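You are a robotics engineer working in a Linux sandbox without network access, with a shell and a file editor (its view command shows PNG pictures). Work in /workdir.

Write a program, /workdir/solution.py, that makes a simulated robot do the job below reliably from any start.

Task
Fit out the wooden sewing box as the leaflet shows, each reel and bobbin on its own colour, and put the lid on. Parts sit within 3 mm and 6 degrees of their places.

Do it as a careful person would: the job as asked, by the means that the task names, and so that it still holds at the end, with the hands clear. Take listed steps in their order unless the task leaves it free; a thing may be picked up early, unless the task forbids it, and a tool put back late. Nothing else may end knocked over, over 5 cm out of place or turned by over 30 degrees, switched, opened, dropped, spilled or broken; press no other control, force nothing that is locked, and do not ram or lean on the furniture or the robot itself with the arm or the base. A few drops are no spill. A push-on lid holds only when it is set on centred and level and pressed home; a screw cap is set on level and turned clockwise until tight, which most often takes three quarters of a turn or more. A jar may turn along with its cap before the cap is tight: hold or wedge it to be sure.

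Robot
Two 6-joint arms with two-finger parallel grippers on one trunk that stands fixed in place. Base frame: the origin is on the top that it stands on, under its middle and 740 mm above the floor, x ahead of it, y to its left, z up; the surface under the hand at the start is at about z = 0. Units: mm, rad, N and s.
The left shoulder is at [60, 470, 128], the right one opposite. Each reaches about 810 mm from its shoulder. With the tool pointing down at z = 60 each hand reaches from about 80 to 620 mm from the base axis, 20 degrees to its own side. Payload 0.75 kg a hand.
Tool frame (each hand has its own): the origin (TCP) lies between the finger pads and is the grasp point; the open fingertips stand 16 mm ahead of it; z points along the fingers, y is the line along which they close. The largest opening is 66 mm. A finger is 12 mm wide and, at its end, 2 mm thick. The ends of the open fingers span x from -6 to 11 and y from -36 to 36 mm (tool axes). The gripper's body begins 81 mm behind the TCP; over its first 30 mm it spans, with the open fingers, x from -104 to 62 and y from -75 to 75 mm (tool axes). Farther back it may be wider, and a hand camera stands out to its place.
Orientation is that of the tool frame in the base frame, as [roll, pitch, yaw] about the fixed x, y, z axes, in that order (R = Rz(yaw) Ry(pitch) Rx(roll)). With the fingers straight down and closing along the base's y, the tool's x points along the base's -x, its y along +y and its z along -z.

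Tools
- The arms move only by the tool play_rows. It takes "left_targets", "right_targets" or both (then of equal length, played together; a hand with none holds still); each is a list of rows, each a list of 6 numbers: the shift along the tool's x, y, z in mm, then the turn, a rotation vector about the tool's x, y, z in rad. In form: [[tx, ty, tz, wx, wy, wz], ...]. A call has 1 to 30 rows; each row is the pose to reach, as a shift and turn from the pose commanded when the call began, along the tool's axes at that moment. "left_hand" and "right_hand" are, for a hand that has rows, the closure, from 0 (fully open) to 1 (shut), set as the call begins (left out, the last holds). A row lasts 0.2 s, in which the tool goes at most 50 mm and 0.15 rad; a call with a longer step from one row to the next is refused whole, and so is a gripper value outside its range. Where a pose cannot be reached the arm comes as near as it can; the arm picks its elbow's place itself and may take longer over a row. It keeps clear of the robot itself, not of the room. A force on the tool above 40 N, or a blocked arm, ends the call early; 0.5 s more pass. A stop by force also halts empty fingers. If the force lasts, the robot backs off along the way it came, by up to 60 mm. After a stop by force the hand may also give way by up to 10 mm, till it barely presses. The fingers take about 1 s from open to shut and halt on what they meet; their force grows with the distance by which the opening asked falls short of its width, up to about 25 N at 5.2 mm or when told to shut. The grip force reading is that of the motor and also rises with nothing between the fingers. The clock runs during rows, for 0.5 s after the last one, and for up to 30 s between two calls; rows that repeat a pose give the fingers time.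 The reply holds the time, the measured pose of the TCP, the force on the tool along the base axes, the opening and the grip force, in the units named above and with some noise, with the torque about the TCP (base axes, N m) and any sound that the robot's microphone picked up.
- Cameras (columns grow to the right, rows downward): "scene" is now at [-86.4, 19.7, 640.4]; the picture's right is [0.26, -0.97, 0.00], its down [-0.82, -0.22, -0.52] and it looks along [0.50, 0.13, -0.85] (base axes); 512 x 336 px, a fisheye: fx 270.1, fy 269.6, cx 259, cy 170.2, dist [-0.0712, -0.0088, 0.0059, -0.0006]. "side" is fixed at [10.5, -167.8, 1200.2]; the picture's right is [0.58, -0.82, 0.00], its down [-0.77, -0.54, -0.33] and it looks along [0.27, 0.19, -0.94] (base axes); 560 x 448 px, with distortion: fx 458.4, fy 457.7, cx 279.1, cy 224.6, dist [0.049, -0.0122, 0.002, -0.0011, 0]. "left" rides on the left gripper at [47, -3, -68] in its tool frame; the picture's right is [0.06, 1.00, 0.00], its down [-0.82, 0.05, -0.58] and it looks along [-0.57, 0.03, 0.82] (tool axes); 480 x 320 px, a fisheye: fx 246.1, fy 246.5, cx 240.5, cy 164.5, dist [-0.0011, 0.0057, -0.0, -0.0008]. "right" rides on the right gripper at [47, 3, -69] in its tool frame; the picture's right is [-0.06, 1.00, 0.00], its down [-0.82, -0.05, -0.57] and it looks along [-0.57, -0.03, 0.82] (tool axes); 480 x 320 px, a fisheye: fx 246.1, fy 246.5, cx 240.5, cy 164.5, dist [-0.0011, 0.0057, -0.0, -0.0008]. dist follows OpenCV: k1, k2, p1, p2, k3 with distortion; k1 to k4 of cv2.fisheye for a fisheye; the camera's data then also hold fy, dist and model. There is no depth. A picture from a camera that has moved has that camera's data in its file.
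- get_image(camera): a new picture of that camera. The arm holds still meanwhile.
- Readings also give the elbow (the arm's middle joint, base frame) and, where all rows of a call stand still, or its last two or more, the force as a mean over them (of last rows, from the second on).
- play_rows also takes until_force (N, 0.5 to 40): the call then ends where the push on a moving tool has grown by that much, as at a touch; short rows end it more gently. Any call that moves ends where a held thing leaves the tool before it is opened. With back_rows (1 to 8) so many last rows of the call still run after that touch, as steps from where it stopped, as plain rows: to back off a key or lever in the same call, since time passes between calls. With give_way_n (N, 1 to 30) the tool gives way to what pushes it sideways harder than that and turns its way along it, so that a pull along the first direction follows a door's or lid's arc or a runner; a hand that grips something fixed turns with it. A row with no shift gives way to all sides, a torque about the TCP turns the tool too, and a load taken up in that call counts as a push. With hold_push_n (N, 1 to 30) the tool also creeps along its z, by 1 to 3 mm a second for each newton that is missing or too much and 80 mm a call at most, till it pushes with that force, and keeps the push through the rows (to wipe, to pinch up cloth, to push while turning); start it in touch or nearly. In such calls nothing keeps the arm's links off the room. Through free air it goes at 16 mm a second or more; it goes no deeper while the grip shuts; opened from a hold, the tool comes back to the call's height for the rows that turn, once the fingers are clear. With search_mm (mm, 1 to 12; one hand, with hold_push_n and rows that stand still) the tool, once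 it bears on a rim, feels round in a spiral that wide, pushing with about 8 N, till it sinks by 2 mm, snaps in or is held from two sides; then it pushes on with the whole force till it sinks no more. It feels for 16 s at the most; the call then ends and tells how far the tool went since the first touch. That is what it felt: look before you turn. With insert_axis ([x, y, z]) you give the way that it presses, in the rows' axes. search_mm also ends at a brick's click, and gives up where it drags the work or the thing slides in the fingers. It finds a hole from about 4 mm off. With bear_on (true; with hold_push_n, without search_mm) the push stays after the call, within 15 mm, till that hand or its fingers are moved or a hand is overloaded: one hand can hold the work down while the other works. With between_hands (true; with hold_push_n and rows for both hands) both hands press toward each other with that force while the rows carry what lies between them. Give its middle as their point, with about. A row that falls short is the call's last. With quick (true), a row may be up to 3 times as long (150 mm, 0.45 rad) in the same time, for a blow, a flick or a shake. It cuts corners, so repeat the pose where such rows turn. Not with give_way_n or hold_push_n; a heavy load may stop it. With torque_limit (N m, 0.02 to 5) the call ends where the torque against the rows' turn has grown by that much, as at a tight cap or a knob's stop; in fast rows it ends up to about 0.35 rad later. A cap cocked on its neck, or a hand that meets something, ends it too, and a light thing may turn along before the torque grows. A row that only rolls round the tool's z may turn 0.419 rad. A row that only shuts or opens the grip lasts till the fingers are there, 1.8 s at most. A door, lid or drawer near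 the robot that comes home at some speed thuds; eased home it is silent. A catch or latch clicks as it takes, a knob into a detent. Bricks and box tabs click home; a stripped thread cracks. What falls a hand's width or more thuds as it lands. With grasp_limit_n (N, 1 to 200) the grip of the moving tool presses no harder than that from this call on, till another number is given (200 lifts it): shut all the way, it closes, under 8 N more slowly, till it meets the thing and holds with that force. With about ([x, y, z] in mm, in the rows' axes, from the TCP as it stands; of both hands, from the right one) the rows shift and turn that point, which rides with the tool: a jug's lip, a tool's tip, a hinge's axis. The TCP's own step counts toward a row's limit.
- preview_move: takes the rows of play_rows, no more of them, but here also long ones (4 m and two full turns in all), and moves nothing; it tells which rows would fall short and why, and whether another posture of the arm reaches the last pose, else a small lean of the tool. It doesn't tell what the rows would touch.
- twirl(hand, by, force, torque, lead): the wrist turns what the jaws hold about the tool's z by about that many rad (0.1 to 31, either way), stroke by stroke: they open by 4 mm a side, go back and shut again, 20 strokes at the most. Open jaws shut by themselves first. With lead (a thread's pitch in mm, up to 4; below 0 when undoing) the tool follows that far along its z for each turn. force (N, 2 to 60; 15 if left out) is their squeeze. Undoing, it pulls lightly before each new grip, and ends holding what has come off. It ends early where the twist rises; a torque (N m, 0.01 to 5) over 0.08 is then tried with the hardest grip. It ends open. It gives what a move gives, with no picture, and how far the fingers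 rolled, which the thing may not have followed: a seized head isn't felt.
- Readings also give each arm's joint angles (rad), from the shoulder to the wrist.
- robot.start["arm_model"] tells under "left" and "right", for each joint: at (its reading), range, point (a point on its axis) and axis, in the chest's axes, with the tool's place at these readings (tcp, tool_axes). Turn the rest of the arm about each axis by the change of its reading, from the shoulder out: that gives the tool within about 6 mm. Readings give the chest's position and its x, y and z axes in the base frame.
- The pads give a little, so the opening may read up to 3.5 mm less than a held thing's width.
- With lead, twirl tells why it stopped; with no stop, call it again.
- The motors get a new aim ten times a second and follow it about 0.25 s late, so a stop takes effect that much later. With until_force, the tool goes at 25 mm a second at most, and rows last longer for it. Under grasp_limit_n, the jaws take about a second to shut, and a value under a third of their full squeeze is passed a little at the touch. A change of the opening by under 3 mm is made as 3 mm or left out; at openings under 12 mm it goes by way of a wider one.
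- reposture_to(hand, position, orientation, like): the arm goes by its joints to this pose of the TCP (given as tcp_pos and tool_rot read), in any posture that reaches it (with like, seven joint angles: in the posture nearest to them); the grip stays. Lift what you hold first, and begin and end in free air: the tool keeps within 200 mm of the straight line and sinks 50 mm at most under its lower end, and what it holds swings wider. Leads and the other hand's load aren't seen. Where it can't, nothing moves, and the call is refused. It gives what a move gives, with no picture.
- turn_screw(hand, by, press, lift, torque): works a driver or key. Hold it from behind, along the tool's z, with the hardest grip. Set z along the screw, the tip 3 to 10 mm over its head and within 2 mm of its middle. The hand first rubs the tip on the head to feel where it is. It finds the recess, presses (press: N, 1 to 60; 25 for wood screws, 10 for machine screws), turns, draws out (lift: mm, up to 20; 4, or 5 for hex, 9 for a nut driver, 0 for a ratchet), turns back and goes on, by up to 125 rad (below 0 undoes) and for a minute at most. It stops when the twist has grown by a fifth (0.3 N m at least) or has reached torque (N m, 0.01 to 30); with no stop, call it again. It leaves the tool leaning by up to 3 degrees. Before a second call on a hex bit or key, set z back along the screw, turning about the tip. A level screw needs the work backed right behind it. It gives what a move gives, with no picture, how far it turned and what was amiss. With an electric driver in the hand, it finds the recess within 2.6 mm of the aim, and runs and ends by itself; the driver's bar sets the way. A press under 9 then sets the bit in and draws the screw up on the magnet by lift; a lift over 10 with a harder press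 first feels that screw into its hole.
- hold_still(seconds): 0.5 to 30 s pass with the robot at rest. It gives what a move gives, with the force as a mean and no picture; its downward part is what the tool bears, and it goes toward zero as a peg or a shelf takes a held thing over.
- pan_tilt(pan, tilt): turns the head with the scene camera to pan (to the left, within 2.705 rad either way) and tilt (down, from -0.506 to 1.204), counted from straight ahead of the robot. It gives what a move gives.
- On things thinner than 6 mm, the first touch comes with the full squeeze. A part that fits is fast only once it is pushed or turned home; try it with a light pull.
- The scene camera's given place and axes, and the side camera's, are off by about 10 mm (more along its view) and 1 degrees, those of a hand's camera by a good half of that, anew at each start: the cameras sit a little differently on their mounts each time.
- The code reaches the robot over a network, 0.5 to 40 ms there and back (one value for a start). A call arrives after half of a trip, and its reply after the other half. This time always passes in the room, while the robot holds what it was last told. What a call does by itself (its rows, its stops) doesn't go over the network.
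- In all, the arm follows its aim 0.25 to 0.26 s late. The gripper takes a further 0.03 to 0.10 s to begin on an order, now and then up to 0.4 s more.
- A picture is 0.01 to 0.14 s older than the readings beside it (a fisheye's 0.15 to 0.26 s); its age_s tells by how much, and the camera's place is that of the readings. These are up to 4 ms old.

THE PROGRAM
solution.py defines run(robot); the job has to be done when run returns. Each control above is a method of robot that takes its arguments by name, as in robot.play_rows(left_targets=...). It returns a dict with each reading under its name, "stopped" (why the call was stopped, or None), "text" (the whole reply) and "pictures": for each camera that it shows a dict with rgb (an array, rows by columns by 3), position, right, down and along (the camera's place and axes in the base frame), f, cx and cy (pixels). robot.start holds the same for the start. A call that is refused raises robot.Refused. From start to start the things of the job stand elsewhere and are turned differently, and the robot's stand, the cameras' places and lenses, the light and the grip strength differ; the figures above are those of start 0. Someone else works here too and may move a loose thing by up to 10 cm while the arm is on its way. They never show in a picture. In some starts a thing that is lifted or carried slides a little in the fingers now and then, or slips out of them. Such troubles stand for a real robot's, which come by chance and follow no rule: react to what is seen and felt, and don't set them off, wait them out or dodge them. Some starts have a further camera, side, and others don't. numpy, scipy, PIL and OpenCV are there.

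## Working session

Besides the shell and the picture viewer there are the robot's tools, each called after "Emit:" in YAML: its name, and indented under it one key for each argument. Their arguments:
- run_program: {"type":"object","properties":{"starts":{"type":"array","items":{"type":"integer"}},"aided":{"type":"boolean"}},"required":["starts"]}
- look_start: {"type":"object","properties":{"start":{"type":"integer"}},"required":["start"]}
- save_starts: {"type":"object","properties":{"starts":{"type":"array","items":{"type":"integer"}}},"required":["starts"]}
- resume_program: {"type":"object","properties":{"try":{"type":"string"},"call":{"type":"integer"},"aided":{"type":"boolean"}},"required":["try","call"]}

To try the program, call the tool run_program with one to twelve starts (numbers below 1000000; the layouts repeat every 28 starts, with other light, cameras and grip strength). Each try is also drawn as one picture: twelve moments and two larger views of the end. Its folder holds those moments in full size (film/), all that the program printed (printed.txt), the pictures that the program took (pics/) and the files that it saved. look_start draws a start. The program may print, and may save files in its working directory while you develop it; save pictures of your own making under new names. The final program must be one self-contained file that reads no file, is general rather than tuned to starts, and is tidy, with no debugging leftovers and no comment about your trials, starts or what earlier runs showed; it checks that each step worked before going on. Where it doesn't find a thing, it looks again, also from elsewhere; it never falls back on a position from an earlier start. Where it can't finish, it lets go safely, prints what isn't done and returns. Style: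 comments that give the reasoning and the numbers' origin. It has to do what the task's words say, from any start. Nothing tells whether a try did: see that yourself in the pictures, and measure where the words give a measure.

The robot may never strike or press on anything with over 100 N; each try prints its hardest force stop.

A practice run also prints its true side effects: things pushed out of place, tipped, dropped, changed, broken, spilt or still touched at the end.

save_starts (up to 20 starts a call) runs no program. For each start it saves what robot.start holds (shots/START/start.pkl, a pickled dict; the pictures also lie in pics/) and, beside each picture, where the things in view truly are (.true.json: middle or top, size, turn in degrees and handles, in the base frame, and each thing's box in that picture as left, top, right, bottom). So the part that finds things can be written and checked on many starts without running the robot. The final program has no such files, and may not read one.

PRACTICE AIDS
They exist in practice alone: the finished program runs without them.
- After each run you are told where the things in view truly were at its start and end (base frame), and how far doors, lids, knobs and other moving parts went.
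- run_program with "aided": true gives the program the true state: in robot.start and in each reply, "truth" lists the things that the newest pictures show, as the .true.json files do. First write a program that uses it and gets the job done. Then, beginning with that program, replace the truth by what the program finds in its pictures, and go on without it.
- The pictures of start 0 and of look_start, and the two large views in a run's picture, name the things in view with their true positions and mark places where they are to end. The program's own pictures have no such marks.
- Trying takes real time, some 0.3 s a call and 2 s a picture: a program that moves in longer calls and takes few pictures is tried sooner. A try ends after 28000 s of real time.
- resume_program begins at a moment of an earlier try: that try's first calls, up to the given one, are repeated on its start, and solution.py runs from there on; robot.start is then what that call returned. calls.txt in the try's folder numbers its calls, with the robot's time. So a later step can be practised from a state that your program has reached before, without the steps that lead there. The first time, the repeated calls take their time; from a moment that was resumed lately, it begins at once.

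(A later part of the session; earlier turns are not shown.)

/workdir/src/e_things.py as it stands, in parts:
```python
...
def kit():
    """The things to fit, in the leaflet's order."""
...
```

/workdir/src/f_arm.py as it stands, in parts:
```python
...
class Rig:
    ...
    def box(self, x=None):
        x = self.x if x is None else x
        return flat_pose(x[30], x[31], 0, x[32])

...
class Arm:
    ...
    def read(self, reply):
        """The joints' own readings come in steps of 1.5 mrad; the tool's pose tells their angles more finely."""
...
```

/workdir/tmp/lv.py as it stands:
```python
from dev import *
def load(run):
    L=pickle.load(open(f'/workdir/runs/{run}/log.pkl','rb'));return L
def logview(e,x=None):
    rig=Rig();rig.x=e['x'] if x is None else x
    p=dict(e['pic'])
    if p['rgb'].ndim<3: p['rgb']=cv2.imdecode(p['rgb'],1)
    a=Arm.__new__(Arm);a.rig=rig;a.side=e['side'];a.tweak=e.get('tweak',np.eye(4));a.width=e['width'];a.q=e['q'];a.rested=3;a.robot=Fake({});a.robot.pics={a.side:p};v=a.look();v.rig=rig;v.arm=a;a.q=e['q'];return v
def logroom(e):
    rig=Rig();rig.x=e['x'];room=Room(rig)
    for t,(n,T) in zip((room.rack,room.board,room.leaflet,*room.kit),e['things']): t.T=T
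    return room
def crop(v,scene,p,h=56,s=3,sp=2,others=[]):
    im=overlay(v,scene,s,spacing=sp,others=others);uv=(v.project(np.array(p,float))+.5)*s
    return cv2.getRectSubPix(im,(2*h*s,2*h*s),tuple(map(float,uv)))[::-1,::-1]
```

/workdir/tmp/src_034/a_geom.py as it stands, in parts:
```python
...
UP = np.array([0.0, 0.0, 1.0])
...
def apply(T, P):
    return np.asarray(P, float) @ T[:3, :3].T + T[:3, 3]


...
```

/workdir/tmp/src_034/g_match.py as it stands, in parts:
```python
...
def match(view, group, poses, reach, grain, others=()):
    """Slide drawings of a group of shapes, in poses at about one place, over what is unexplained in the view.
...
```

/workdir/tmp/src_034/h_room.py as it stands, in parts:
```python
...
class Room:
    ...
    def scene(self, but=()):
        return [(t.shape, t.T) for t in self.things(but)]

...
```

```bash
cd /workdir; cat > tmp/t16.py <<'E'
import glob,re
import numpy as np
for d in sorted(glob.glob('runs/03[0-6]_start*')):
    try: N=open(d+'/notes.txt').read().split('\n')
    except: continue
    for i,l in enumerate(N):
        m=re.match(r'\s*(\d+) load (\d+) ([\d.]+) ([\d.]+) \[(.*)\] w ([\d.]+)',l)
        if m and float(m[6])<10 and m[3]!=m[4]:
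            print(d[5:],l)
            k=0
            for x in N[i+1:i+14]:
                if ' load ' in x or 'helper' in x or 'TROUBLE' in x:
                    print('          ',x[:150]);k+=1
                    if k>3:break
E
python3 tmp/t16.py | head -150
```

```text
030_start33  30 load 116 0.58 0.49 [ 0.  -1.2  0.1  1.7  0.   0.1] w 2.70
            31 helper 0.84
            33 load 309 0.75 0.75 [-0.3 -1.2  0.4  1.7 -0.   0. ] w 2.70
            35 load 302 0.72 0.72 [ 0.1  0.  -0.1 -0.1  0.1  0. ] w 2.70
            37 load 304 0.78 0.78 [-0.  -0.  -0.1 -0.  -0.1  0. ] w 2.70
030_start33  45 load 46 0.52 0.80 [ 1.6  0.4 -0.4 -0.9 -0.5 -0.2] w 2.70
            46 load 46 0.33 0.65 [ 1.2 -0.7 -0.5  0.8 -0.2  0.1] w 2.70
            47 helper 0.81
            49 load 171 0.69 0.69 [-3.7  0.   1.4  0.4  0.8  0.1] w 2.70
            51 load 165 0.67 0.67 [-0.2 -0.1 -0.4 -0.1  0.1 -0.1] w 2.70
030_start33  46 load 46 0.33 0.65 [ 1.2 -0.7 -0.5  0.8 -0.2  0.1] w 2.70
            47 helper 0.81
            49 load 171 0.69 0.69 [-3.7  0.   1.4  0.4  0.8  0.1] w 2.70
            51 load 165 0.67 0.67 [-0.2 -0.1 -0.4 -0.1  0.1 -0.1] w 2.70
            53 load 199 0.72 0.72 [ 0.   0.2  0.3  0.1 -0.2  0.1] w 2.70
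030_start33  65 load 49 0.22 0.55 [-0.  -0.2 -0.   0.1 -0.  -0.2] w 2.70
            66 helper 0.86
            68 load 190 0.66 0.66 [-1.   0.1  0.8  0.2  0.1  0. ] w 2.70
            70 load 195 0.61 0.61 [-2.1 -0.3  0.2 -0.1 -0.3 -0.4] w 2.70
            72 load 196 0.55 0.55 [-0.3 -0.  -3.1  0.1 -0.7  0.8] w 2.70
030_start5  48 load 62 0.50 0.57 [-0.  -0.2 -0.   0.4 -0.   0. ] w 2.90
            49 helper 0.86
            51 load 197 0.71 0.71 [ 0.2 -0.2 -0.1  0.3 -0.1  0.1] w 2.90
            53 load 190 0.72 0.72 [ 0.4 -0.1 -0.2 -0.   0.3 -0. ] w 2.90
            55 load 196 0.69 0.69 [-0.1  0.   0.1  0.  -0.   0.1] w 2.90
030_start5  74 load 42 0.57 0.67 [ 0.   0.1  0.  -0.   0.   0.2] w 2.90
            75 helper 0.84
            77 load 185 0.77 0.77 [-0.4  0.2  0.6 -0.2 -0.3  0.1] w 2.90
            79 load 194 0.65 0.65 [-1.3 -0.   0.3  0.  -0.  -0. ] w 2.90
            81 load 194 0.64 0.64 [-0.6 -0.1 -0.4  0.1 -0.1  0.1] w 2.90
030_start61  31 load 84 0.62 0.60 [ 0.  -0.   0.  -0.  -0.1  0. ] w 3.00
            32 helper 0.85
            34 load 294 0.77 0.77 [ 0.9  0.  -0.5 -0.   0.5  0. ] w 3.00
            36 load 303 0.78 0.78 [ 0.1  0.  -0.   0.  -0.  -0. ] w 3.00
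            38 load 299 0.84 0.84 [ 0.1  0.1  0.  -0.1  0.  -0. ] w 3.00
030_start61  47 load 48 0.38 0.43 [-0.  0.  0.  0. -0. -0.] w 3.00
            48 helper 0.86
            50 load 169 0.61 0.61 [ 0.7  0.1 -0.4 -0.  -0.1 -0. ] w 3.00
            52 load 171 0.63 0.63 [-0.1  0.1  0.1 -0.  -0.1  0. ] w 3.00
            54 load 188 0.67 0.67 [ 0.   0.  -0.2  0.1  0.   0. ] w 3.00
030_start61  66 load 40 0.53 0.51 [ 0.1  0.2  0.2 -0.2  0.1  0.1] w 3.00
            67 load 43 0.28 0.67 [ 2.  -0.9 -1.4  1.7  0.8  0.1] w 3.00
            68 helper 0.81
            70 load 188 0.64 0.64 [-4.   0.6  1.8 -1.6 -1.3 -0.2] w 3.00
            72 load 191 0.63 0.63 [-1.   0.2  0.1  0.1  0.1  0.2] w 3.00
030_start61  67 load 43 0.28 0.67 [ 2.  -0.9 -1.4  1.7  0.8  0.1] w 3.00
            68 helper 0.81
            70 load 188 0.64 0.64 [-4.   0.6  1.8 -1.6 -1.3 -0.2] w 3.00
            72 load 191 0.63 0.63 [-1.   0.2  0.1  0.1  0.1  0.2] w 3.00
            74 load 193 0.67 0.67 [ 2.9  0.  -0.5 -0.   0.1  0. ] w 3.00
030_start81  44 load 70 0.41 0.55 [-0.  -0.6 -0.1  0.5 -0.  -0.5] w 2.90
            45 helper 0.82
            47 load 163 0.79 0.79 [-0.1 -0.6 -0.4  0.7  0.1 -0.4] w 2.90
            49 load 160 0.78 0.78 [ 0.2  0.  -0.1 -0.   0.1  0.1] w 2.90
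            51 load 169 0.75 0.75 [ 0.1 -0.1  0.3  0.   0.  -0.1] w 2.90
030_start81  64 load 35 0.31 0.49 [-0.  -0.2 -0.   0.2  0.  -0. ] w 2.90
            65 helper 0.82
            67 load 135 0.76 0.76 [ 0.  -0.1 -0.5  0.2  0.2 -0.1] w 2.90
            69 load 139 0.78 0.78 [-0.  0.  0. -0. -0.  0.] w 2.90
            71 load 153 0.73 0.73 [-0.1  0.   0.1 -0.1  0.   0. ] w 2.90
030_start82  26 load 109 0.50 0.81 [ 4.8  0.3 -2.9  0.8  1.5  0.1] w 3.00
            27 helper 0.79
            29 load 285 0.68 0.68 [-5.  -0.4  3.2 -0.9 -1.4 -0.1] w 3.00
            31 load 284 0.60 0.60 [-0.   0.1 -0.1 -0.1 -0.  -0. ] w 3.00
            33 load 300 0.75 0.75 [ 0.1 -0.1  0.1  0.1  0.1 -0. ] w 3.00
030_start82  47 load 64 0.38 0.51 [-0.   0.1 -0.  -0.2 -0.   0. ] w 3.00
            50 load 29 0.48 0.56 [ 0.   0.   0.  -0.2  0.   0. ] w 3.00
            51 load 42 0.62 0.71 [-0.  -0.1  0.  -0.   0.  -0.1] w 3.00
            52 helper 0.82
            54 load 171 0.73 0.73 [ 1.1 -0.1  3.1  0.1 -0.3  0. ] w 3.00
030_start82  50 load 29 0.48 0.56 [ 0.   0.   0.  -0.2  0.   0. ] w 3.00
            51 load 42 0.62 0.71 [-0.  -0.1  0.  -0.   0.  -0.1] w 3.00
            52 helper 0.82
            54 load 171 0.73 0.73 [ 1.1 -0.1  3.1  0.1 -0.3  0. ] w 3.00
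            56 load 177 0.77 0.77 [-0.  0.  0.  0.  0.  0.] w 3.00
030_start82  51 load 42 0.62 0.71 [-0.  -0.1  0.  -0.   0.  -0.1] w 3.00
            52 helper 0.82
            54 load 171 0.73 0.73 [ 1.1 -0.1  3.1  0.1 -0.3  0. ] w 3.00
            56 load 177 0.77 0.77 [-0.  0.  0.  0.  0.  0.] w 3.00
            58 load 192 0.79 0.79 [ 0.  -0.1  0.1  0.1 -0.  -0. ] w 3.00
030_start82  69 load 71 0.61 0.57 [-0.1  0.5 -0.1 -0.3 -0.2 -0.4] w 3.00
            70 load 81 0.37 0.73 [  0.2   0.1 -10.3   1.4  -1.8   0.3] w 3.00
            71 helper 0.80
            73 load 214 0.62 0.62 [-0.6 -0.5 10.8 -1.   1.9 -0.2] w 3.00
            75 load 215 0.60 0.60 [-0.   0.1 -0.2 -0.1 -0.3 -0. ] w 3.00
030_start82  70 load 81 0.37 0.73 [  0.2   0.1 -10.3   1.4  -1.8   0.3] w 3.00
            71 helper 0.80
            73 load 214 0.62 0.62 [-0.6 -0.5 10.8 -1.   1.9 -0.2] w 3.00
            75 load 215 0.60 0.60 [-0.   0.1 -0.2 -0.1 -0.3 -0. ] w 3.00
            77 load 223 0.61 0.61 [ 0.2 -0.  -0.2  0.1  0.1 -0. ] w 3.00
030_start83  33 load 87 0.56 0.65 [-0.1 -0.   0.5 -0.1  0.2  0.1] w 3.00
            34 load 81 0.62 0.58 [-0.  -0.1 -0.   0.1  0.  -0.1] w 3.00
            35 helper 0.86
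            37 load 295 0.69 0.69 [ 1.1 -0.1 -0.2  0.2  0.7 -0. ] w 3.00
            39 load 290 0.71 0.71 [ 0.   0.1 -0.  -0.1  0.  -0. ] w 3.00
030_start83  34 load 81 0.62 0.58 [-0.  -0.1 -0.   0.1  0.  -0.1] w 3.00
            35 helper 0.86
            37 load 295 0.69 0.69 [ 1.1 -0.1 -0.2  0.2  0.7 -0. ] w 3.00
            39 load 290 0.71 0.71 [ 0.   0.1 -0.  -0.1  0.  -0. ] w 3.00
            41 load 286 0.80 0.80 [ 0.  -0.  -0.2  0.1  0.   0. ] w 3.00
030_start83  49 load 44 0.55 0.61 [-0.2 -0.1  0.1 -0.2 -0.1 -0.2] w 3.00
            50 load 51 0.27 0.38 [ 0.   0.   0.   0.  -0.  -0.1] w 3.00
            51 helper 0.86
            53 load 164 0.64 0.64 [ 1.1 -0.  -0.4  0.1  0.2 -0.1] w 3.00
            55 load 181 0.62 0.62 [-0.  -0.   0.   0.  -0.1 -0. ] w 3.00
030_start83  50 load 51 0.27 0.38 [ 0.   0.   0.   0.  -0.  -0.1] w 3.00
            51 helper 0.86
            53 load 164 0.64 0.64 [ 1.1 -0.  -0.4  0.1  0.2 -0.1] w 3.00
            55 load 181 0.62 0.62 [-0.  -0.   0.   0.  -0.1 -0. ] w 3.00
            57 load 190 0.61 0.61 [ 0.1  0.   0.1 -0.   0.   0. ] w 3.00
030_start83  70 load 38 0.18 0.50 [-0.  -0.1 -0.   0.  -0.  -0.1] w 3.00
            71 helper 0.86
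            73 load 151 0.56 0.56 [ 1.  -0.1 -1.7  0.2  0.6 -0. ] w 3.00
            75 load 165 0.59 0.59 [ 0.3  0.1  0.  -0.  -0.   0. ] w 3.00
            77 load 192 0.56 0.56 [ 0.   0.1 -0.4  0.1 -0.2  0. ] w 3.00
030_start85  21 load 127 0.52 0.54 [ 0.1  0.   0.1  0.  -0.   0.2] w 2.80
            22 load 118 0.53 0.57 [-0.  -0.1  0.  -0.   0.  -0. ] w 2.80
            23 helper 0.83
            25 load 305 0.72 0.72 [-0.8 -0.1  0.5 -0.  -0.  -0. ] w 2.80
            27 load 305 0.72 0.72 [-0.   0.   0.1  0.1 -0.1 -0. ] w 2.80
030_start85  22 load 118 0.53 0.57 [-0.  -0.1  0.  -0.   0.  -0. ] w 2.80
            23 helper 0.83
            25 load 305 0.72 0.72 [-0.8 -0.1  0.5 -0.  -0.  -0. ] w 2.80
            27 load 305 0.72 0.72 [-0.   0.   0.1  0.1 -0.1 -0. ] w 2.80
            29 load 316 0.77 0.77 [-0.  -0.   0.2  0.1  0.  -0. ] w 2.80
030_start85  41 load 60 0.47 0.55 [ 0.2  0.3  0.  -0.2 -0.2  0.3] w 2.80
            42 load 52 0.48 0.55 [ 0.  -0.1  0.   0.1 -0.  -0.2] w 2.80
            43 TROUBLE the other hand can't take the short divider
            44 load 46 0.70 0.70 [-0.  -0.2 -0.   0.1 -0.  -0.2] w 2.80
            45 load 54 0.48 0.53 [-0.  -0.1 -0.   0.1 -0.  -0.1] w 2.80
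030_start85  42 load 52 0.48 0.55 [ 0.  -0.1  0.   0.1 -0.  -0.2] w 2.80
            43 TROUBLE the other hand can't take the short divider
            44 load 46 0.70 0.70 [-0.  -0.2 -0.   0.1 -0.  -0.2] w 2.80
            45 load 54 0.48 0.53 [-0.  -0.1 -0.   0.1 -0.  -0.1] w 2.80
            46 TROUBLE the other hand can't take the short divider
030_start85  45 load 54 0.48 0.53 [-0.  -0.1 -0.   0.1 -0.  -0.1] w 2.80
            46 TROUBLE the other hand can't take the short divider
            47 load 40 0.70 0.70 [-0.  -0.2 -0.   0.1 -0.  -0.3] w 2.80
            48 load 52 0.44 0.53 [ 0.  -0.2  0.   0.1 -0.  -0.3] w 2.80
            51 load 43 0.42 0.51 [ 0.   0.  -0.3  0.4 -0.1  0.1] w 2.80
030_start85  48 load 52 0.44 0.53 [ 0.  -0.2  0.   0.1 -0.  -0.3] w 2.80
            51 load 43 0.42 0.51 [ 0.   0.  -0.3  0.4 -0.1  0.1] w 2.80
            52 load 42 0.71 0.71 [ 0.   0.1  0.  -0.1  0.   0. ] w 2.80
            53 helper 0.84
            55 load 163 0.75 0.75 [ 4.2  0.  -1.9 -0.1  0.3 -0. ] w 2.80
030_start85  51 load 43 0.42 0.51 [ 0.   0.  -0.3  0.4 -0.1  0.1] w 2.80
            52 load 42 0.71 0.71 [ 0.   0.1  0.  -0.1  0.   0. ] w 2.80
            53 helper 0.84
            55 load 163 0.75 0.75 [ 4.2  0.  -1.9 -0.1  0.3 -0. ] w 2.80
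            57 load 185 0.74 0.74 [ 0. -0.  0.  0.  0. -0.] w 2.80Traceback (most recent call last):
  File "/workdir/tmp/t16.py", line 9, in <module>
    print(d[5:],l)
    ~~~~~^^^^^^^^^
BrokenPipeError: [Errno 32] Broken pipe
```

```bash
cd /workdir; cat > tmp/t16.py <<'E'
import glob,re
import numpy as np
P=r'\s*(\d+) load (\d+) ([\d.]+) ([\d.]+) \[(.*)\] w ([\d.]+)'
for d in sorted(glob.glob('runs/0[23][0-9]_start*')):
    try: N=open(d+'/notes.txt').read().split('\n')
    except: continue
    for i,l in enumerate(N):
        m=re.match(P,l)
        if not m or float(m[6])>10: continue
        g=np.array(m[5].split(),float)
        helper=int(m[2])>130 and 'helper' in N[i-1]
        if abs(g[4])>3 and (helper or int(m[2])<135) and d[5:8]>'026':
            nx=next((x for x in N[i+1:i+14] if (' load ' in x and int(x.split()[2])>130) or 'TROUBLE' in x),'')
            print(d[5:],'H' if helper else ' ',l[4:],' => ',nx[4:90] if not helper else '')
E
python3 tmp/t16.py | cut -c1-200
```

```text
027_start29   load 44 0.48 0.81 [-1.4 -0.  -0.2 -0.   4.9 -0. ] w 2.90  =>  load 186 0.71 0.71 [ 0.4  0.   0.9  0.4 -4.6 -0.3] w 2.90
027_start29 H load 186 0.71 0.71 [ 0.4  0.   0.9  0.4 -4.6 -0.3] w 2.90  =>  
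027_start39   load 88 0.55 0.75 [ 2.9 -0.1  5.6 -0.2  4.2  0. ] w 2.80  =>  load 302 0.74 0.74 [ 1.4  0.1 -0.8  0.   0.5  0. ] w 2.80
027_start41   load 52 0.46 0.75 [ 1.8 -0.  -1.3  0.1  5.9  0.1] w 2.70  =>  load 192 0.88 0.88 [-2.5  0.1  2.1 -0.1 -5.8  0. ] w 2.70
027_start41 H load 192 0.88 0.88 [-2.5  0.1  2.1 -0.1 -5.8  0. ] w 2.70  =>  
027_start46 H load 180 0.67 0.67 [ 2.6 -0.1  3.2  0.1  4.1  0.1] w 2.80  =>  
027_start49 H load 186 0.62 0.62 [-0.5 -0.   5.8 -1.  -3.2 -0.2] w 2.90  =>  
029_start61 H load 168 0.77 0.77 [ 6.3 -0.2 -8.7 -0.1 15.  -0. ] w 3.00  =>  
029_start71   load 49 0.39 0.72 [-2.   0.7 -2.6  0.2  3.8  0.4] w 2.90  =>  load 185 0.64 0.64 [ 2.7 -1.1  5.9 -0.2 -3.4 -0.5] w 2.90
029_start71 H load 185 0.64 0.64 [ 2.7 -1.1  5.9 -0.2 -3.4 -0.5] w 2.90  =>  
029_start73 H load 217 0.72 0.72 [-1.8  1.3  0.4 -1.3 -3.1  0.7] w 2.90  =>  
029_start74   load 76 0.29 0.60 [ 0.4 -0.  -3.8  1.5 -4.   0.3] w 2.70  =>  load 209 0.62 0.62 [-1.7 -0.1  3.9 -1.4  4.1 -0.3] w 2.70
029_start74 H load 209 0.62 0.62 [-1.7 -0.1  3.9 -1.4  4.1 -0.3] w 2.70  =>  
029_start75   load 37 0.38 0.62 [1.4 0.  2.6 0.2 7.8 0. ] w 2.90  =>  load 177 0.69 0.69 [-1.3 -0.   5.  -0.1 -4.9 -0.1] w 2.90
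029_start75 H load 177 0.69 0.69 [-1.3 -0.   5.  -0.1 -4.9 -0.1] w 2.90  =>  
029_start76   load 34 0.35 0.58 [-0.2  0.  -2.5 -0.   5.  -0.2] w 2.90  =>  load 186 0.67 0.67 [-0.2 -0.1  2.4  0.3 -5.   0.2] w 2.90
029_start76 H load 186 0.67 0.67 [-0.2 -0.1  2.4  0.3 -5.   0.2] w 2.90  =>  
029_start78   load 46 0.43 0.64 [-1.7 -0.8 -5.1  2.2  3.3  0.2] w 3.00  =>  load 261 0.68 0.68 [ 1.5  1.   5.4 -2.5 -3.9 -0.3] w 3.00
029_start78 H load 261 0.68 0.68 [ 1.5  1.   5.4 -2.5 -3.9 -0.3] w 3.00  =>  
030_start85   load 58 0.31 0.64 [-2.1 -0.3 -5.1  1.4  4.3  0.1] w 2.80  =>  load 189 0.69 0.69 [ 1.3 -0.   6.5 -1.2 -4.5 -0.2] w 2.80
030_start85 H load 189 0.69 0.69 [ 1.3 -0.   6.5 -1.2 -4.5 -0.2] w 2.80  =>  
030_start92   load 74 0.45 0.67 [-0.3  0.1 -2.5 -0.7  6.4 -0.2] w 2.90  =>  load 256 0.56 0.56 [  1.5  -0.    2.1   0.1 -12.9  -0.1] w 2.90
030_start92   load 41 0.32 0.77 [-2.9 -0.1  1.2  0.5  8.1  0.1] w 2.90  =>  load 256 0.56 0.56 [  1.5  -0.    2.1   0.1 -12.9  -0.1] w 2.90
030_start92 H load 256 0.56 0.56 [  1.5  -0.    2.1   0.1 -12.9  -0.1] w 2.90  =>  
030_start95   load 44 0.48 0.86 [-1.4  0.6 -0.8 -0.1  6.  -0.3] w 2.90  =>  load 174 0.75 0.75 [-1.3  0.1  6.  -0.  -6.9  0.2] w 2.90
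030_start95 H load 174 0.75 0.75 [-1.3  0.1  6.  -0.  -6.9  0.2] w 2.90  =>  
031_start85   load 55 0.33 0.68 [-1.8 -0.1 -4.8  1.1  3.9  0.3] w 2.80  =>  load 183 0.68 0.68 [ 0.9 -0.1  6.  -1.  -4.1 -0.3] w 2.80
031_start85 H load 183 0.68 0.68 [ 0.9 -0.1  6.  -1.  -4.1 -0.3] w 2.80  =>  
031_start92   load 118 0.31 0.64 [-1.3  0.2 -2.7 -0.8  5.4 -0.2] w 2.90  =>  load 194 0.74 0.74 [ 1.3 -0.1  3.1  0.7 -5.3  0.3] w 2.90
031_start92 H load 194 0.74 0.74 [ 1.3 -0.1  3.1  0.7 -5.3  0.3] w 2.90  =>  
031_start95   load 45 0.49 0.89 [-0.   0.6  1.3 -0.2  3.4 -0. ] w 2.90  =>  load 199 0.73 0.73 [-1.   0.1  3.7  0.  -3.8  0.2] w 2.90
031_start95 H load 199 0.73 0.73 [-1.   0.1  3.7  0.  -3.8  0.2] w 2.90  =>  
033_start0   load 54 0.30 0.62 [-2.9  0.1 -0.8 -0.2  6.9 -0. ] w 3.00  =>  load 348 0.63 0.63 [-7.6 -0.3  1.   0.6  4.9 -0.6] w 3.00
033_start0 H load 348 0.63 0.63 [-7.6 -0.3  1.   0.6  4.9 -0.6] w 3.00  =>  
033_start3   load 63 0.33 0.56 [-0.6  0.6 -4.6 -0.   3.5  0.5] w 3.00  =>  load 181 0.60 0.60 [-0.2 -0.3  4.8 -0.6 -3.5 -0.3] w 3.00
033_start3 H load 181 0.60 0.60 [-0.2 -0.3  4.8 -0.6 -3.5 -0.3] w 3.00  =>  
033_start3   load 69 0.41 0.64 [ 0.8  0.1 -4.9  0.4  3.2  0.1] w 3.00  =>  load 204 0.67 0.67 [-2.  -0.1  6.  -0.5 -3.4 -0.4] w 3.00
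033_start3 H load 204 0.67 0.67 [-2.  -0.1  6.  -0.5 -3.4 -0.4] w 3.00  =>  
033_start4   load 15 0.27 0.67 [-1.4 -0.6 -3.1  0.5 -7.2 -0.4] w 2.80  =>  TROUBLE there is no room for the hand as it holds the short divider
033_start4   load 43 0.30 0.67 [-0.6  0.1 -1.3  0.7 -4.5 -0.4] w 2.80  =>  load 147 0.77 0.77 [ 0.9 -0.   2.1 -0.9  4.1  0.5] w 2.80
033_start4 H load 147 0.77 0.77 [ 0.9 -0.   2.1 -0.9  4.1  0.5] w 2.80  =>  
034_start107   load 123 0.36 0.71 [-0.4  0.1  1.9  0.7  6.4 -0.5] w 3.10  =>  load 169 0.82 0.82 [-1.8  0.1 -2.4 -0.1 -6.5 -0.1] w 3.10
034_start107 H load 169 0.82 0.82 [-1.8  0.1 -2.4 -0.1 -6.5 -0.1] w 3.10  =>  
034_start108 H load 214 0.57 0.57 [ 2.   0.6  5.  -0.3  5.   0.6] w 2.70  =>  
034_start109   load 44 0.32 0.57 [-4.4  0.3 -3.2  1.8 -5.3 -0.5] w 2.70  =>  load 245 0.64 0.64 [ 4.7 -0.3  2.8 -2.   5.4  0.4] w 2.70
034_start109 H load 245 0.64 0.64 [ 4.7 -0.3  2.8 -2.   5.4  0.4] w 2.70  =>  
034_start96   load 25 0.60 0.89 [-0.1  0.1 -3.1 -0.   5.1  0.1] w 3.10  =>  TROUBLE the other hand can't take the short divider
034_start96   load 65 0.20 0.58 [ -2.5  -0.5  -4.1  -0.3 -11.3  -0.1] w 3.10  =>  load 202 0.64 0.64 [-0.9  0.3 -4.3  0.5  4.8  0.1] w 3.10
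034_start96 H load 202 0.64 0.64 [-0.9  0.3 -4.3  0.5  4.8  0.1] w 3.10  =>  
034_start96 H load 151 0.75 0.75 [ 0.8 -0.3  2.9 -0.3  3.2 -0.5] w 3.10  =>  
034_start98   load 25 0.44 0.68 [-0.5  0.  -0.6  0.  -5.7 -0.8] w 3.00  =>  TROUBLE there is no room for the hand as it holds the short divider
034_start98   load 60 0.35 0.71 [ 2.2 -0.2  2.4 -0.4  6.3  1.1] w 3.00  =>  
034_start99   load 73 0.34 0.61 [-0.9 -0.3 -0.9  1.2  4.  -0. ] w 3.00  =>  load 257 0.53 0.53 [-2.5  0.4  2.5 -1.3 -0.1 -0.6] w 3.00
034_start99   load 47 0.09 0.67 [-0.1  0.8 -1.7  1.4 -4.5  0.4] w 3.00  =>  load 257 0.53 0.53 [-2.5  0.4  2.5 -1.3 -0.1 -0.6] w 3.00
034_start99   load 46 0.33 0.63 [-1.4 -0.  -2.5  0.6 15.   0.6] w 3.00  =>  load 198 0.69 0.69 [  1.3   0.2   2.1  -0.6 -14.7  -0.6] w 3.00
034_start99 H load 198 0.69 0.69 [  1.3   0.2   2.1  -0.6 -14.7  -0.6] w 3.00  =>  
034_start99   load 119 0.74 0.74 [ 1.3  0.2 -2.6  0.2  3.2  0.2] w 3.00  =>  
036_start100   load 65 0.34 0.56 [-0.1  0.5 -3.7  0.  -5.2  0.4] w 2.90  =>  load 213 0.72 0.72 [-1.5 -0.8  6.1 -0.1  5.  -0.5] w 2.90
036_start100 H load 213 0.72 0.72 [-1.5 -0.8  6.1 -0.1  5.  -0.5] w 2.90  =>  
036_start107   load 131 0.31 0.56 [-0.2 -0.   0.1  0.7  5.4 -0. ] w 3.10  =>  load 171 0.77 0.77 [ 2.1  0.  -0.9 -0.1 -6.3  0. ] w 3.10
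036_start107 H load 171 0.77 0.77 [ 2.1  0.  -0.9 -0.1 -6.3  0. ] w 3.10  =>  
036_start114   load 63 0.59 0.92 [-2.3 -0.1 -3.6 -0.7  3.2 -0.2] w 2.80  =>  load 206 0.70 0.70 [-0.5  0.2  5.3  0.7 -2.9  0.1] w 2.80
036_start115 H load 180 0.63 0.63 [ 2.5 -0.1  2.6  0.1  3.4  0.1] w 3.00  =>  
036_start4   load 54 0.35 0.75 [ 0.9  0.4  0.8 -2.2 19.6  0.7] w 2.80  =>  TROUBLE Trouble('there is no room for the hand as it holds the short divider')
036_start4   load 50 0.30 0.77 [ -1.9  -0.3  -5.4   1.4 -14.8  -1.1] w 2.80  =>  load 185 0.67 0.67 [ 1.7  0.3  5.   0.5 -3.2  0.4] w 2.80
036_start4 H load 185 0.67 0.67 [ 1.7  0.3  5.   0.5 -3.2  0.4] w 2.80  =>  
036_start99   load 57 0.35 0.62 [-3.7 -1.4 -3.9 -0.1  6.7 -0.1] w 3.00  =>  TROUBLE Trouble('there is no room for the hand as it holds the short divider')
```

```bash
cd /workdir; sed -n '/^ 62 == short/,$p' runs/036_start99/notes.txt | cut -c1-170; echo; grep -n "TROUBLE\|==" runs/036_start96/notes.txt | cut -c1-150
```

```text
 62 == short divider right seat 8.80 [ 276.5 -172.1    8. ] 0.00
 63 refit short divider 39 1.00 [ 0.8 -1.3  0.2]
 64 refit short divider 90 0.50 [ 0.1  0.1 -0.9]
 64 grasp [ 0.4 -0.4  1.1] 3.00
 65 load 57 0.35 0.62 [-3.7 -1.4 -3.9 -0.1  6.7 -0.1] w 3.00
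 65 stands [(103, (0.83)), (103, (0.83))]
 65 spin inf [inf]
 65 TROUBLE Trouble('there is no room for the hand as it holds the short divider')
 66 load 32 0.50 0.50 [ 0.   1.6  0.   0.  -0.   0. ] w 3.00
 66 spin inf [inf]
 66 TROUBLE Trouble('there is no room for the hand as it holds the short divider')
 67 load 34 0.50 0.50 [ 0.   1.6  0.   0.  -0.   0.1] w 3.00
 67 spin inf [inf]
 67 TROUBLE Trouble('there is no room for the hand as it holds the short divider')
 68 load 34 0.50 0.50 [ 0.   1.7  0.   0.  -0.   0.1] w 3.00
 68 spin inf [inf]
 68 TROUBLE Trouble('there is no room for the hand as it holds the short divider')
 69 load 35 0.54 0.54 [ 0.   1.7 -0.  -0.   0.   0.1] w 3.00
 69 spin 0.18 [0.2]
 70 load 37 0.62 0.62 [ 0.   1.9  0.  -0.  -0.  -0. ] w 3.00
 71 == short divider right seat 8.61 [140. -80.   0.] 0.00
 72 refit short divider 44 0.45 [-1.3 -0.9  0. ]
 73 refit short divider 88 0.18 [-1.3 -0.8 -0.1]
 73 grasp [ 1.4  0.2 -0.2] 0.00
 73 TROUBLE Trouble('the fingers missed the short divider')

85: 25 == long divider right seat 6.39 [ 250.8 -208.7    8. ] 0.00
109: 41 == short divider right hand 5.27 [ 248.6 -144.7    8. ] 0.00
138: 61 == short divider right seat 3.58 [ 249.7 -176.7    8. ] 0.00
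176: 87 == yellow reel left seat 0.36 [567.1 483.4  -0. ] 0.02
192: 93 == green reel left seat 2.30 [309.5 390.1   8. ] 0.03
212: 99 == blue reel left seat 3.69 [477.7 285.    0.1] 0.04
242:109 == red reel left seat 0.92 [131.5 297.4   0.1] 0.02
258:115 == yellow bobbin left seat 5.73 [350.3 325.7  14.8] 0.02
284:127 == yellow bobbin left seat 30.06 [439.7  48.3  37.9] 0.05
307:139 == yellow bobbin left seat 29.30 [439.9  48.   37.8] 0.02
630:242 TROUBLE Trouble('the yellow bobbin is not to be found')
712:267 == green bobbin left seat 6.62 [351.9 384.1   8.5] 0.02
730:273 == blue bobbin left seat 4.52 [351.9 445.9  14.5] 0.02
759:282 == red bobbin left seat 3.89 [352.5 261.7  13.3] 0.03
779:289 == tape measure left seat 15.26 [132.8 170.7   1.2] 0.00
798:296 == needle case left seat 1.47 [198.5 487.2  -0.1] 0.01
817:306 == thimble left seat 2.21 [227.2  25.8   0.1] 0.01
833:313 == pincushion left seat 5.51 [508.1 358.2   6.7] 0.06
865:324 == lid right seat 2.94 [ 317.4 -396.1    0. ] 0.00
```

```bash
cd /workdir; sed -n 258,330p runs/036_start96/notes.txt | cut -c1-150; echo ...; sed -n 630,712p runs/036_start96/notes.txt | grep -v "check\|large" | cut -c1-150
```

```text
115 == yellow bobbin left seat 5.73 [350.3 325.7  14.8] 0.02
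116 large board 40 0.56 0.27 152 0.75 [ 3.2 -1. ]
116 large board 125 0.56 0.26 150 0.75 [ 2.9 -0.9]
116 check green bobbin 0.80 0.90
116 check blue bobbin 0.86 0.90
116 check red bobbin 0.87 0.90
116 refit yellow bobbin 105 0.79 [ 1.8 -0.8 -0.7]
117 refit yellow bobbin 103 0.73 [0.7 0.4 0.3]
117 grasp [-0.6  0.2 -1.3] 19.60
118 load 57 0.65 0.65 [-0.4  0.2  0.4  0.  -0.2 -0. ] w 19.60
118 spin 5.76 [5.8]
119 load 43 0.60 0.60 [ 0.1 -0.   0.  -0.  -0.1  0. ] w 19.60
119 arrive [(671, (0.89))]
120 load 43 0.33 0.33 [ 0.1 -0.   0.1 -0.  -0.   0. ] w 19.60
120 off [-1.2 -0.  19.6] [-0.4  0.1 -0.1] [ 0.7 -0.2  2.4]
120 over 19.55
120 off [-0.2  0.8  6.2] [ 0.1 -0.3  0.2] [ 2.6 -1.8  3.2]
120 off [-0.3  0.7  4.3] [ 0.4 -0.  -0.1] [ 1.5 -0.6  1.9]
120 attempts 1
121 sits yellow bobbin 1 77 0.17 0.06 1.33 -0.38 1.20
122 sits yellow bobbin 2 151 0.20 0.06 1.34 -0.65 1.54
123 sits yellow bobbin 3 170 0.34 0.10 0.51 -1.96 3.88
124 sits yellow bobbin 4 230 0.31 0.09 0.70 -2.05 4.48
125 check red bobbin 0.83 0.90
125 check pincushion 0.83 0.90
127 study yellow bobbin [0.5 0.6 0.6] 0.04 [438.7  47.7  37.9]
127 == yellow bobbin left seat 30.06 [439.7  48.3  37.9] 0.05
128 refit yellow bobbin 20 0.65 [-0.3  0.   0.2]
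129 refit yellow bobbin 25 0.36 [ 0.  -0.4  0.3]
129 grasp [-0.7 -0.1  0.3] 19.60
130 load 27 0.26 0.26 [ 0.7  0.2  0.4  0.1 -0.1  0. ] w 19.60
130 spin 2.89 [2.9]
131 load 29 0.45 0.45 [ 0.  0. -0.  0.  0.  0.] w 19.60
131 arrive [(705, (0.84))]
132 load 30 0.40 0.40 [ 0.1 -0.1  0.1 -0.  -0.  -0. ] w 19.60
132 off [-1.9  0.4 20. ] [-0.2 -0.2  0.1] [ 0.  -1.6  1.3]
132 over 20.00
132 off [0.3 0.4 4.7] [ 0.1  0.1 -0.2] [-2.4  1.8  4.6]
132 off [0.4 0.4 3.6] [ 0.2 -0.   0.2] [-2.5  2.8  4.3]
132 attempts 1
133 sits yellow bobbin 1 23 0.61 0.00 0.43 8.23 0.22
134 sits yellow bobbin 2 103 0.18 0.10 1.02 3.65 1.84
135 sits yellow bobbin 3 94 0.41 0.10 0.53 -2.32 3.14
136 sits yellow bobbin 4 143 0.45 0.11 0.69 -2.30 3.67
137 check red bobbin 0.83 0.90
137 check pincushion 0.81 0.90
139 large leaflet 40 0.36 0.20 460 0.47 [-4.   1.3]
139 large leaflet 125 0.36 0.20 460 0.47 [-4.   1.3]
139 study yellow bobbin [0.5 0.6 0.6] 0.04 [439.3  46.6  37.8]
139 == yellow bobbin left seat 29.30 [439.9  48.   37.8] 0.02
140 refit yellow bobbin 6 0.00 [-0.1  1.1  0. ]
141 large leaflet 40 0.55 0.28 638 0.44 [ 2.5 -0.1]
141 large leaflet 125 0.55 0.26 638 0.41 [-4.5  0.8]
141 sweep left 50.49 0.90
142 check red bobbin 0.88 0.90
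142 check tape measure 0.93 0.90
142 check pincushion 0.88 0.90
142 sweep left 30.31 0.80
143 large board 40 0.54 0.36 185 0.73 [ 2.4 -1.5]
143 check red bobbin 0.56 0.90
143 check tape measure 0.92 0.90
143 check needle case 0.93 0.90
143 sweep left 11.94 0.73
144 check thimble 0.77 0.82
144 sweep right 6.22 0.65
145 large leaflet 40 0.40 0.47 615 0.44 [-5.8 -0.5]
145 large leaflet 125 0.40 0.44 615 0.44 [-5.8 -0.5]
145 check red bobbin 0.87 0.90
145 sweep right 3.30 0.62
146 sweep right 2.09 0.55
147 large leaflet 40 0.58 0.29 823 0.48 [  1.  -10.2]
147 large leaflet 125 0.58 0.27 823 0.48 [  1.  -10.2]
147 check red bobbin 0.86 0.90
...
242 TROUBLE Trouble('the yellow bobbin is not to be found')
243 sweep left 50.49 0.90
244 sweep left 30.41 0.80
245 sweep left 11.55 0.71
246 sweep right 6.86 0.65
247 sweep right 3.45 0.62
248 sweep left 2.06 0.60
249 sweep left 2.17 0.56
256 sweep right 251.66 0.86
257 sweep right 280.23 0.74
258 sweep right 253.33 0.66
259 sweep left 230.60 0.51
260 sweep left 222.49 0.44
261 sweep left 167.52 0.37
262 sweep left 126.23 0.32
263 sweep left 103.07 0.28
264 sweep right 95.35 0.21
265 found yellow bobbin 0.65 [440.  46.  44.] 0.04
265 sweep right 91.39 0.18
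266 sits yellow bobbin 1 68 0.28 0.04 1.80 -0.52 0.32
267 sits yellow bobbin 2 90 0.57 0.15 0.56 -2.39 4.01
267 == green bobbin left seat 6.62 [351.9 384.1   8.5] 0.02
```

```bash
cd /workdir; cat > tmp/t17.py <<'E'
exec(open('tmp/lv.py').read())
L=load('036_start96')['log']
rows=[]
for j in (120,121,122,123,132,133,134,135):
    e=L[j];room=logroom(e)
    for t,s in zip(room.kit,e['seated']): t.seated=s
    v=logview(e);th=room.kit[7];th.seated=True
    sc=room.scene()
    p=apply(room.rig.box()@th.seat,UP*8)
    a=crop(v,[],p,28,5);b=crop(v,sc,p,28,5)
    rows.append(np.vstack([a,b]))
    tr=[t for t in e['truth'] or [] if 'yellow' in t['name'] and 'bobbin' in t['name']]
    print(j,tr and (tr[0]['centre'],tr[0].get('tilt')),p.round(1))
cv2.imwrite('tmp/o.png',np.vstack([np.hstack(rows[:4]),np.hstack(rows[4:])])[...,::-1])
E
./py tmp/t17.py
```

```text
120 ([443.0, 47.0, 44.0], 0) [440.9  46.8  46. ]
121 ([443.0, 47.0, 44.0], 0) [440.8  46.8  46. ]
122 ([443.0, 47.0, 44.0], 0) [440.7  46.7  46. ]
123 ([443.0, 47.0, 44.0], 0) [440.5  46.6  46. ]
132 ([443.0, 47.0, 44.0], 0) [440.5  47.1  46. ]
133 ([443.0, 47.0, 44.0], 0) [440.5  47.   46. ]
134 ([443.0, 47.0, 44.0], 0) [440.4  46.9  46. ]
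135 ([443.0, 47.0, 44.0], 0) [440.3  46.8  46. ]
```

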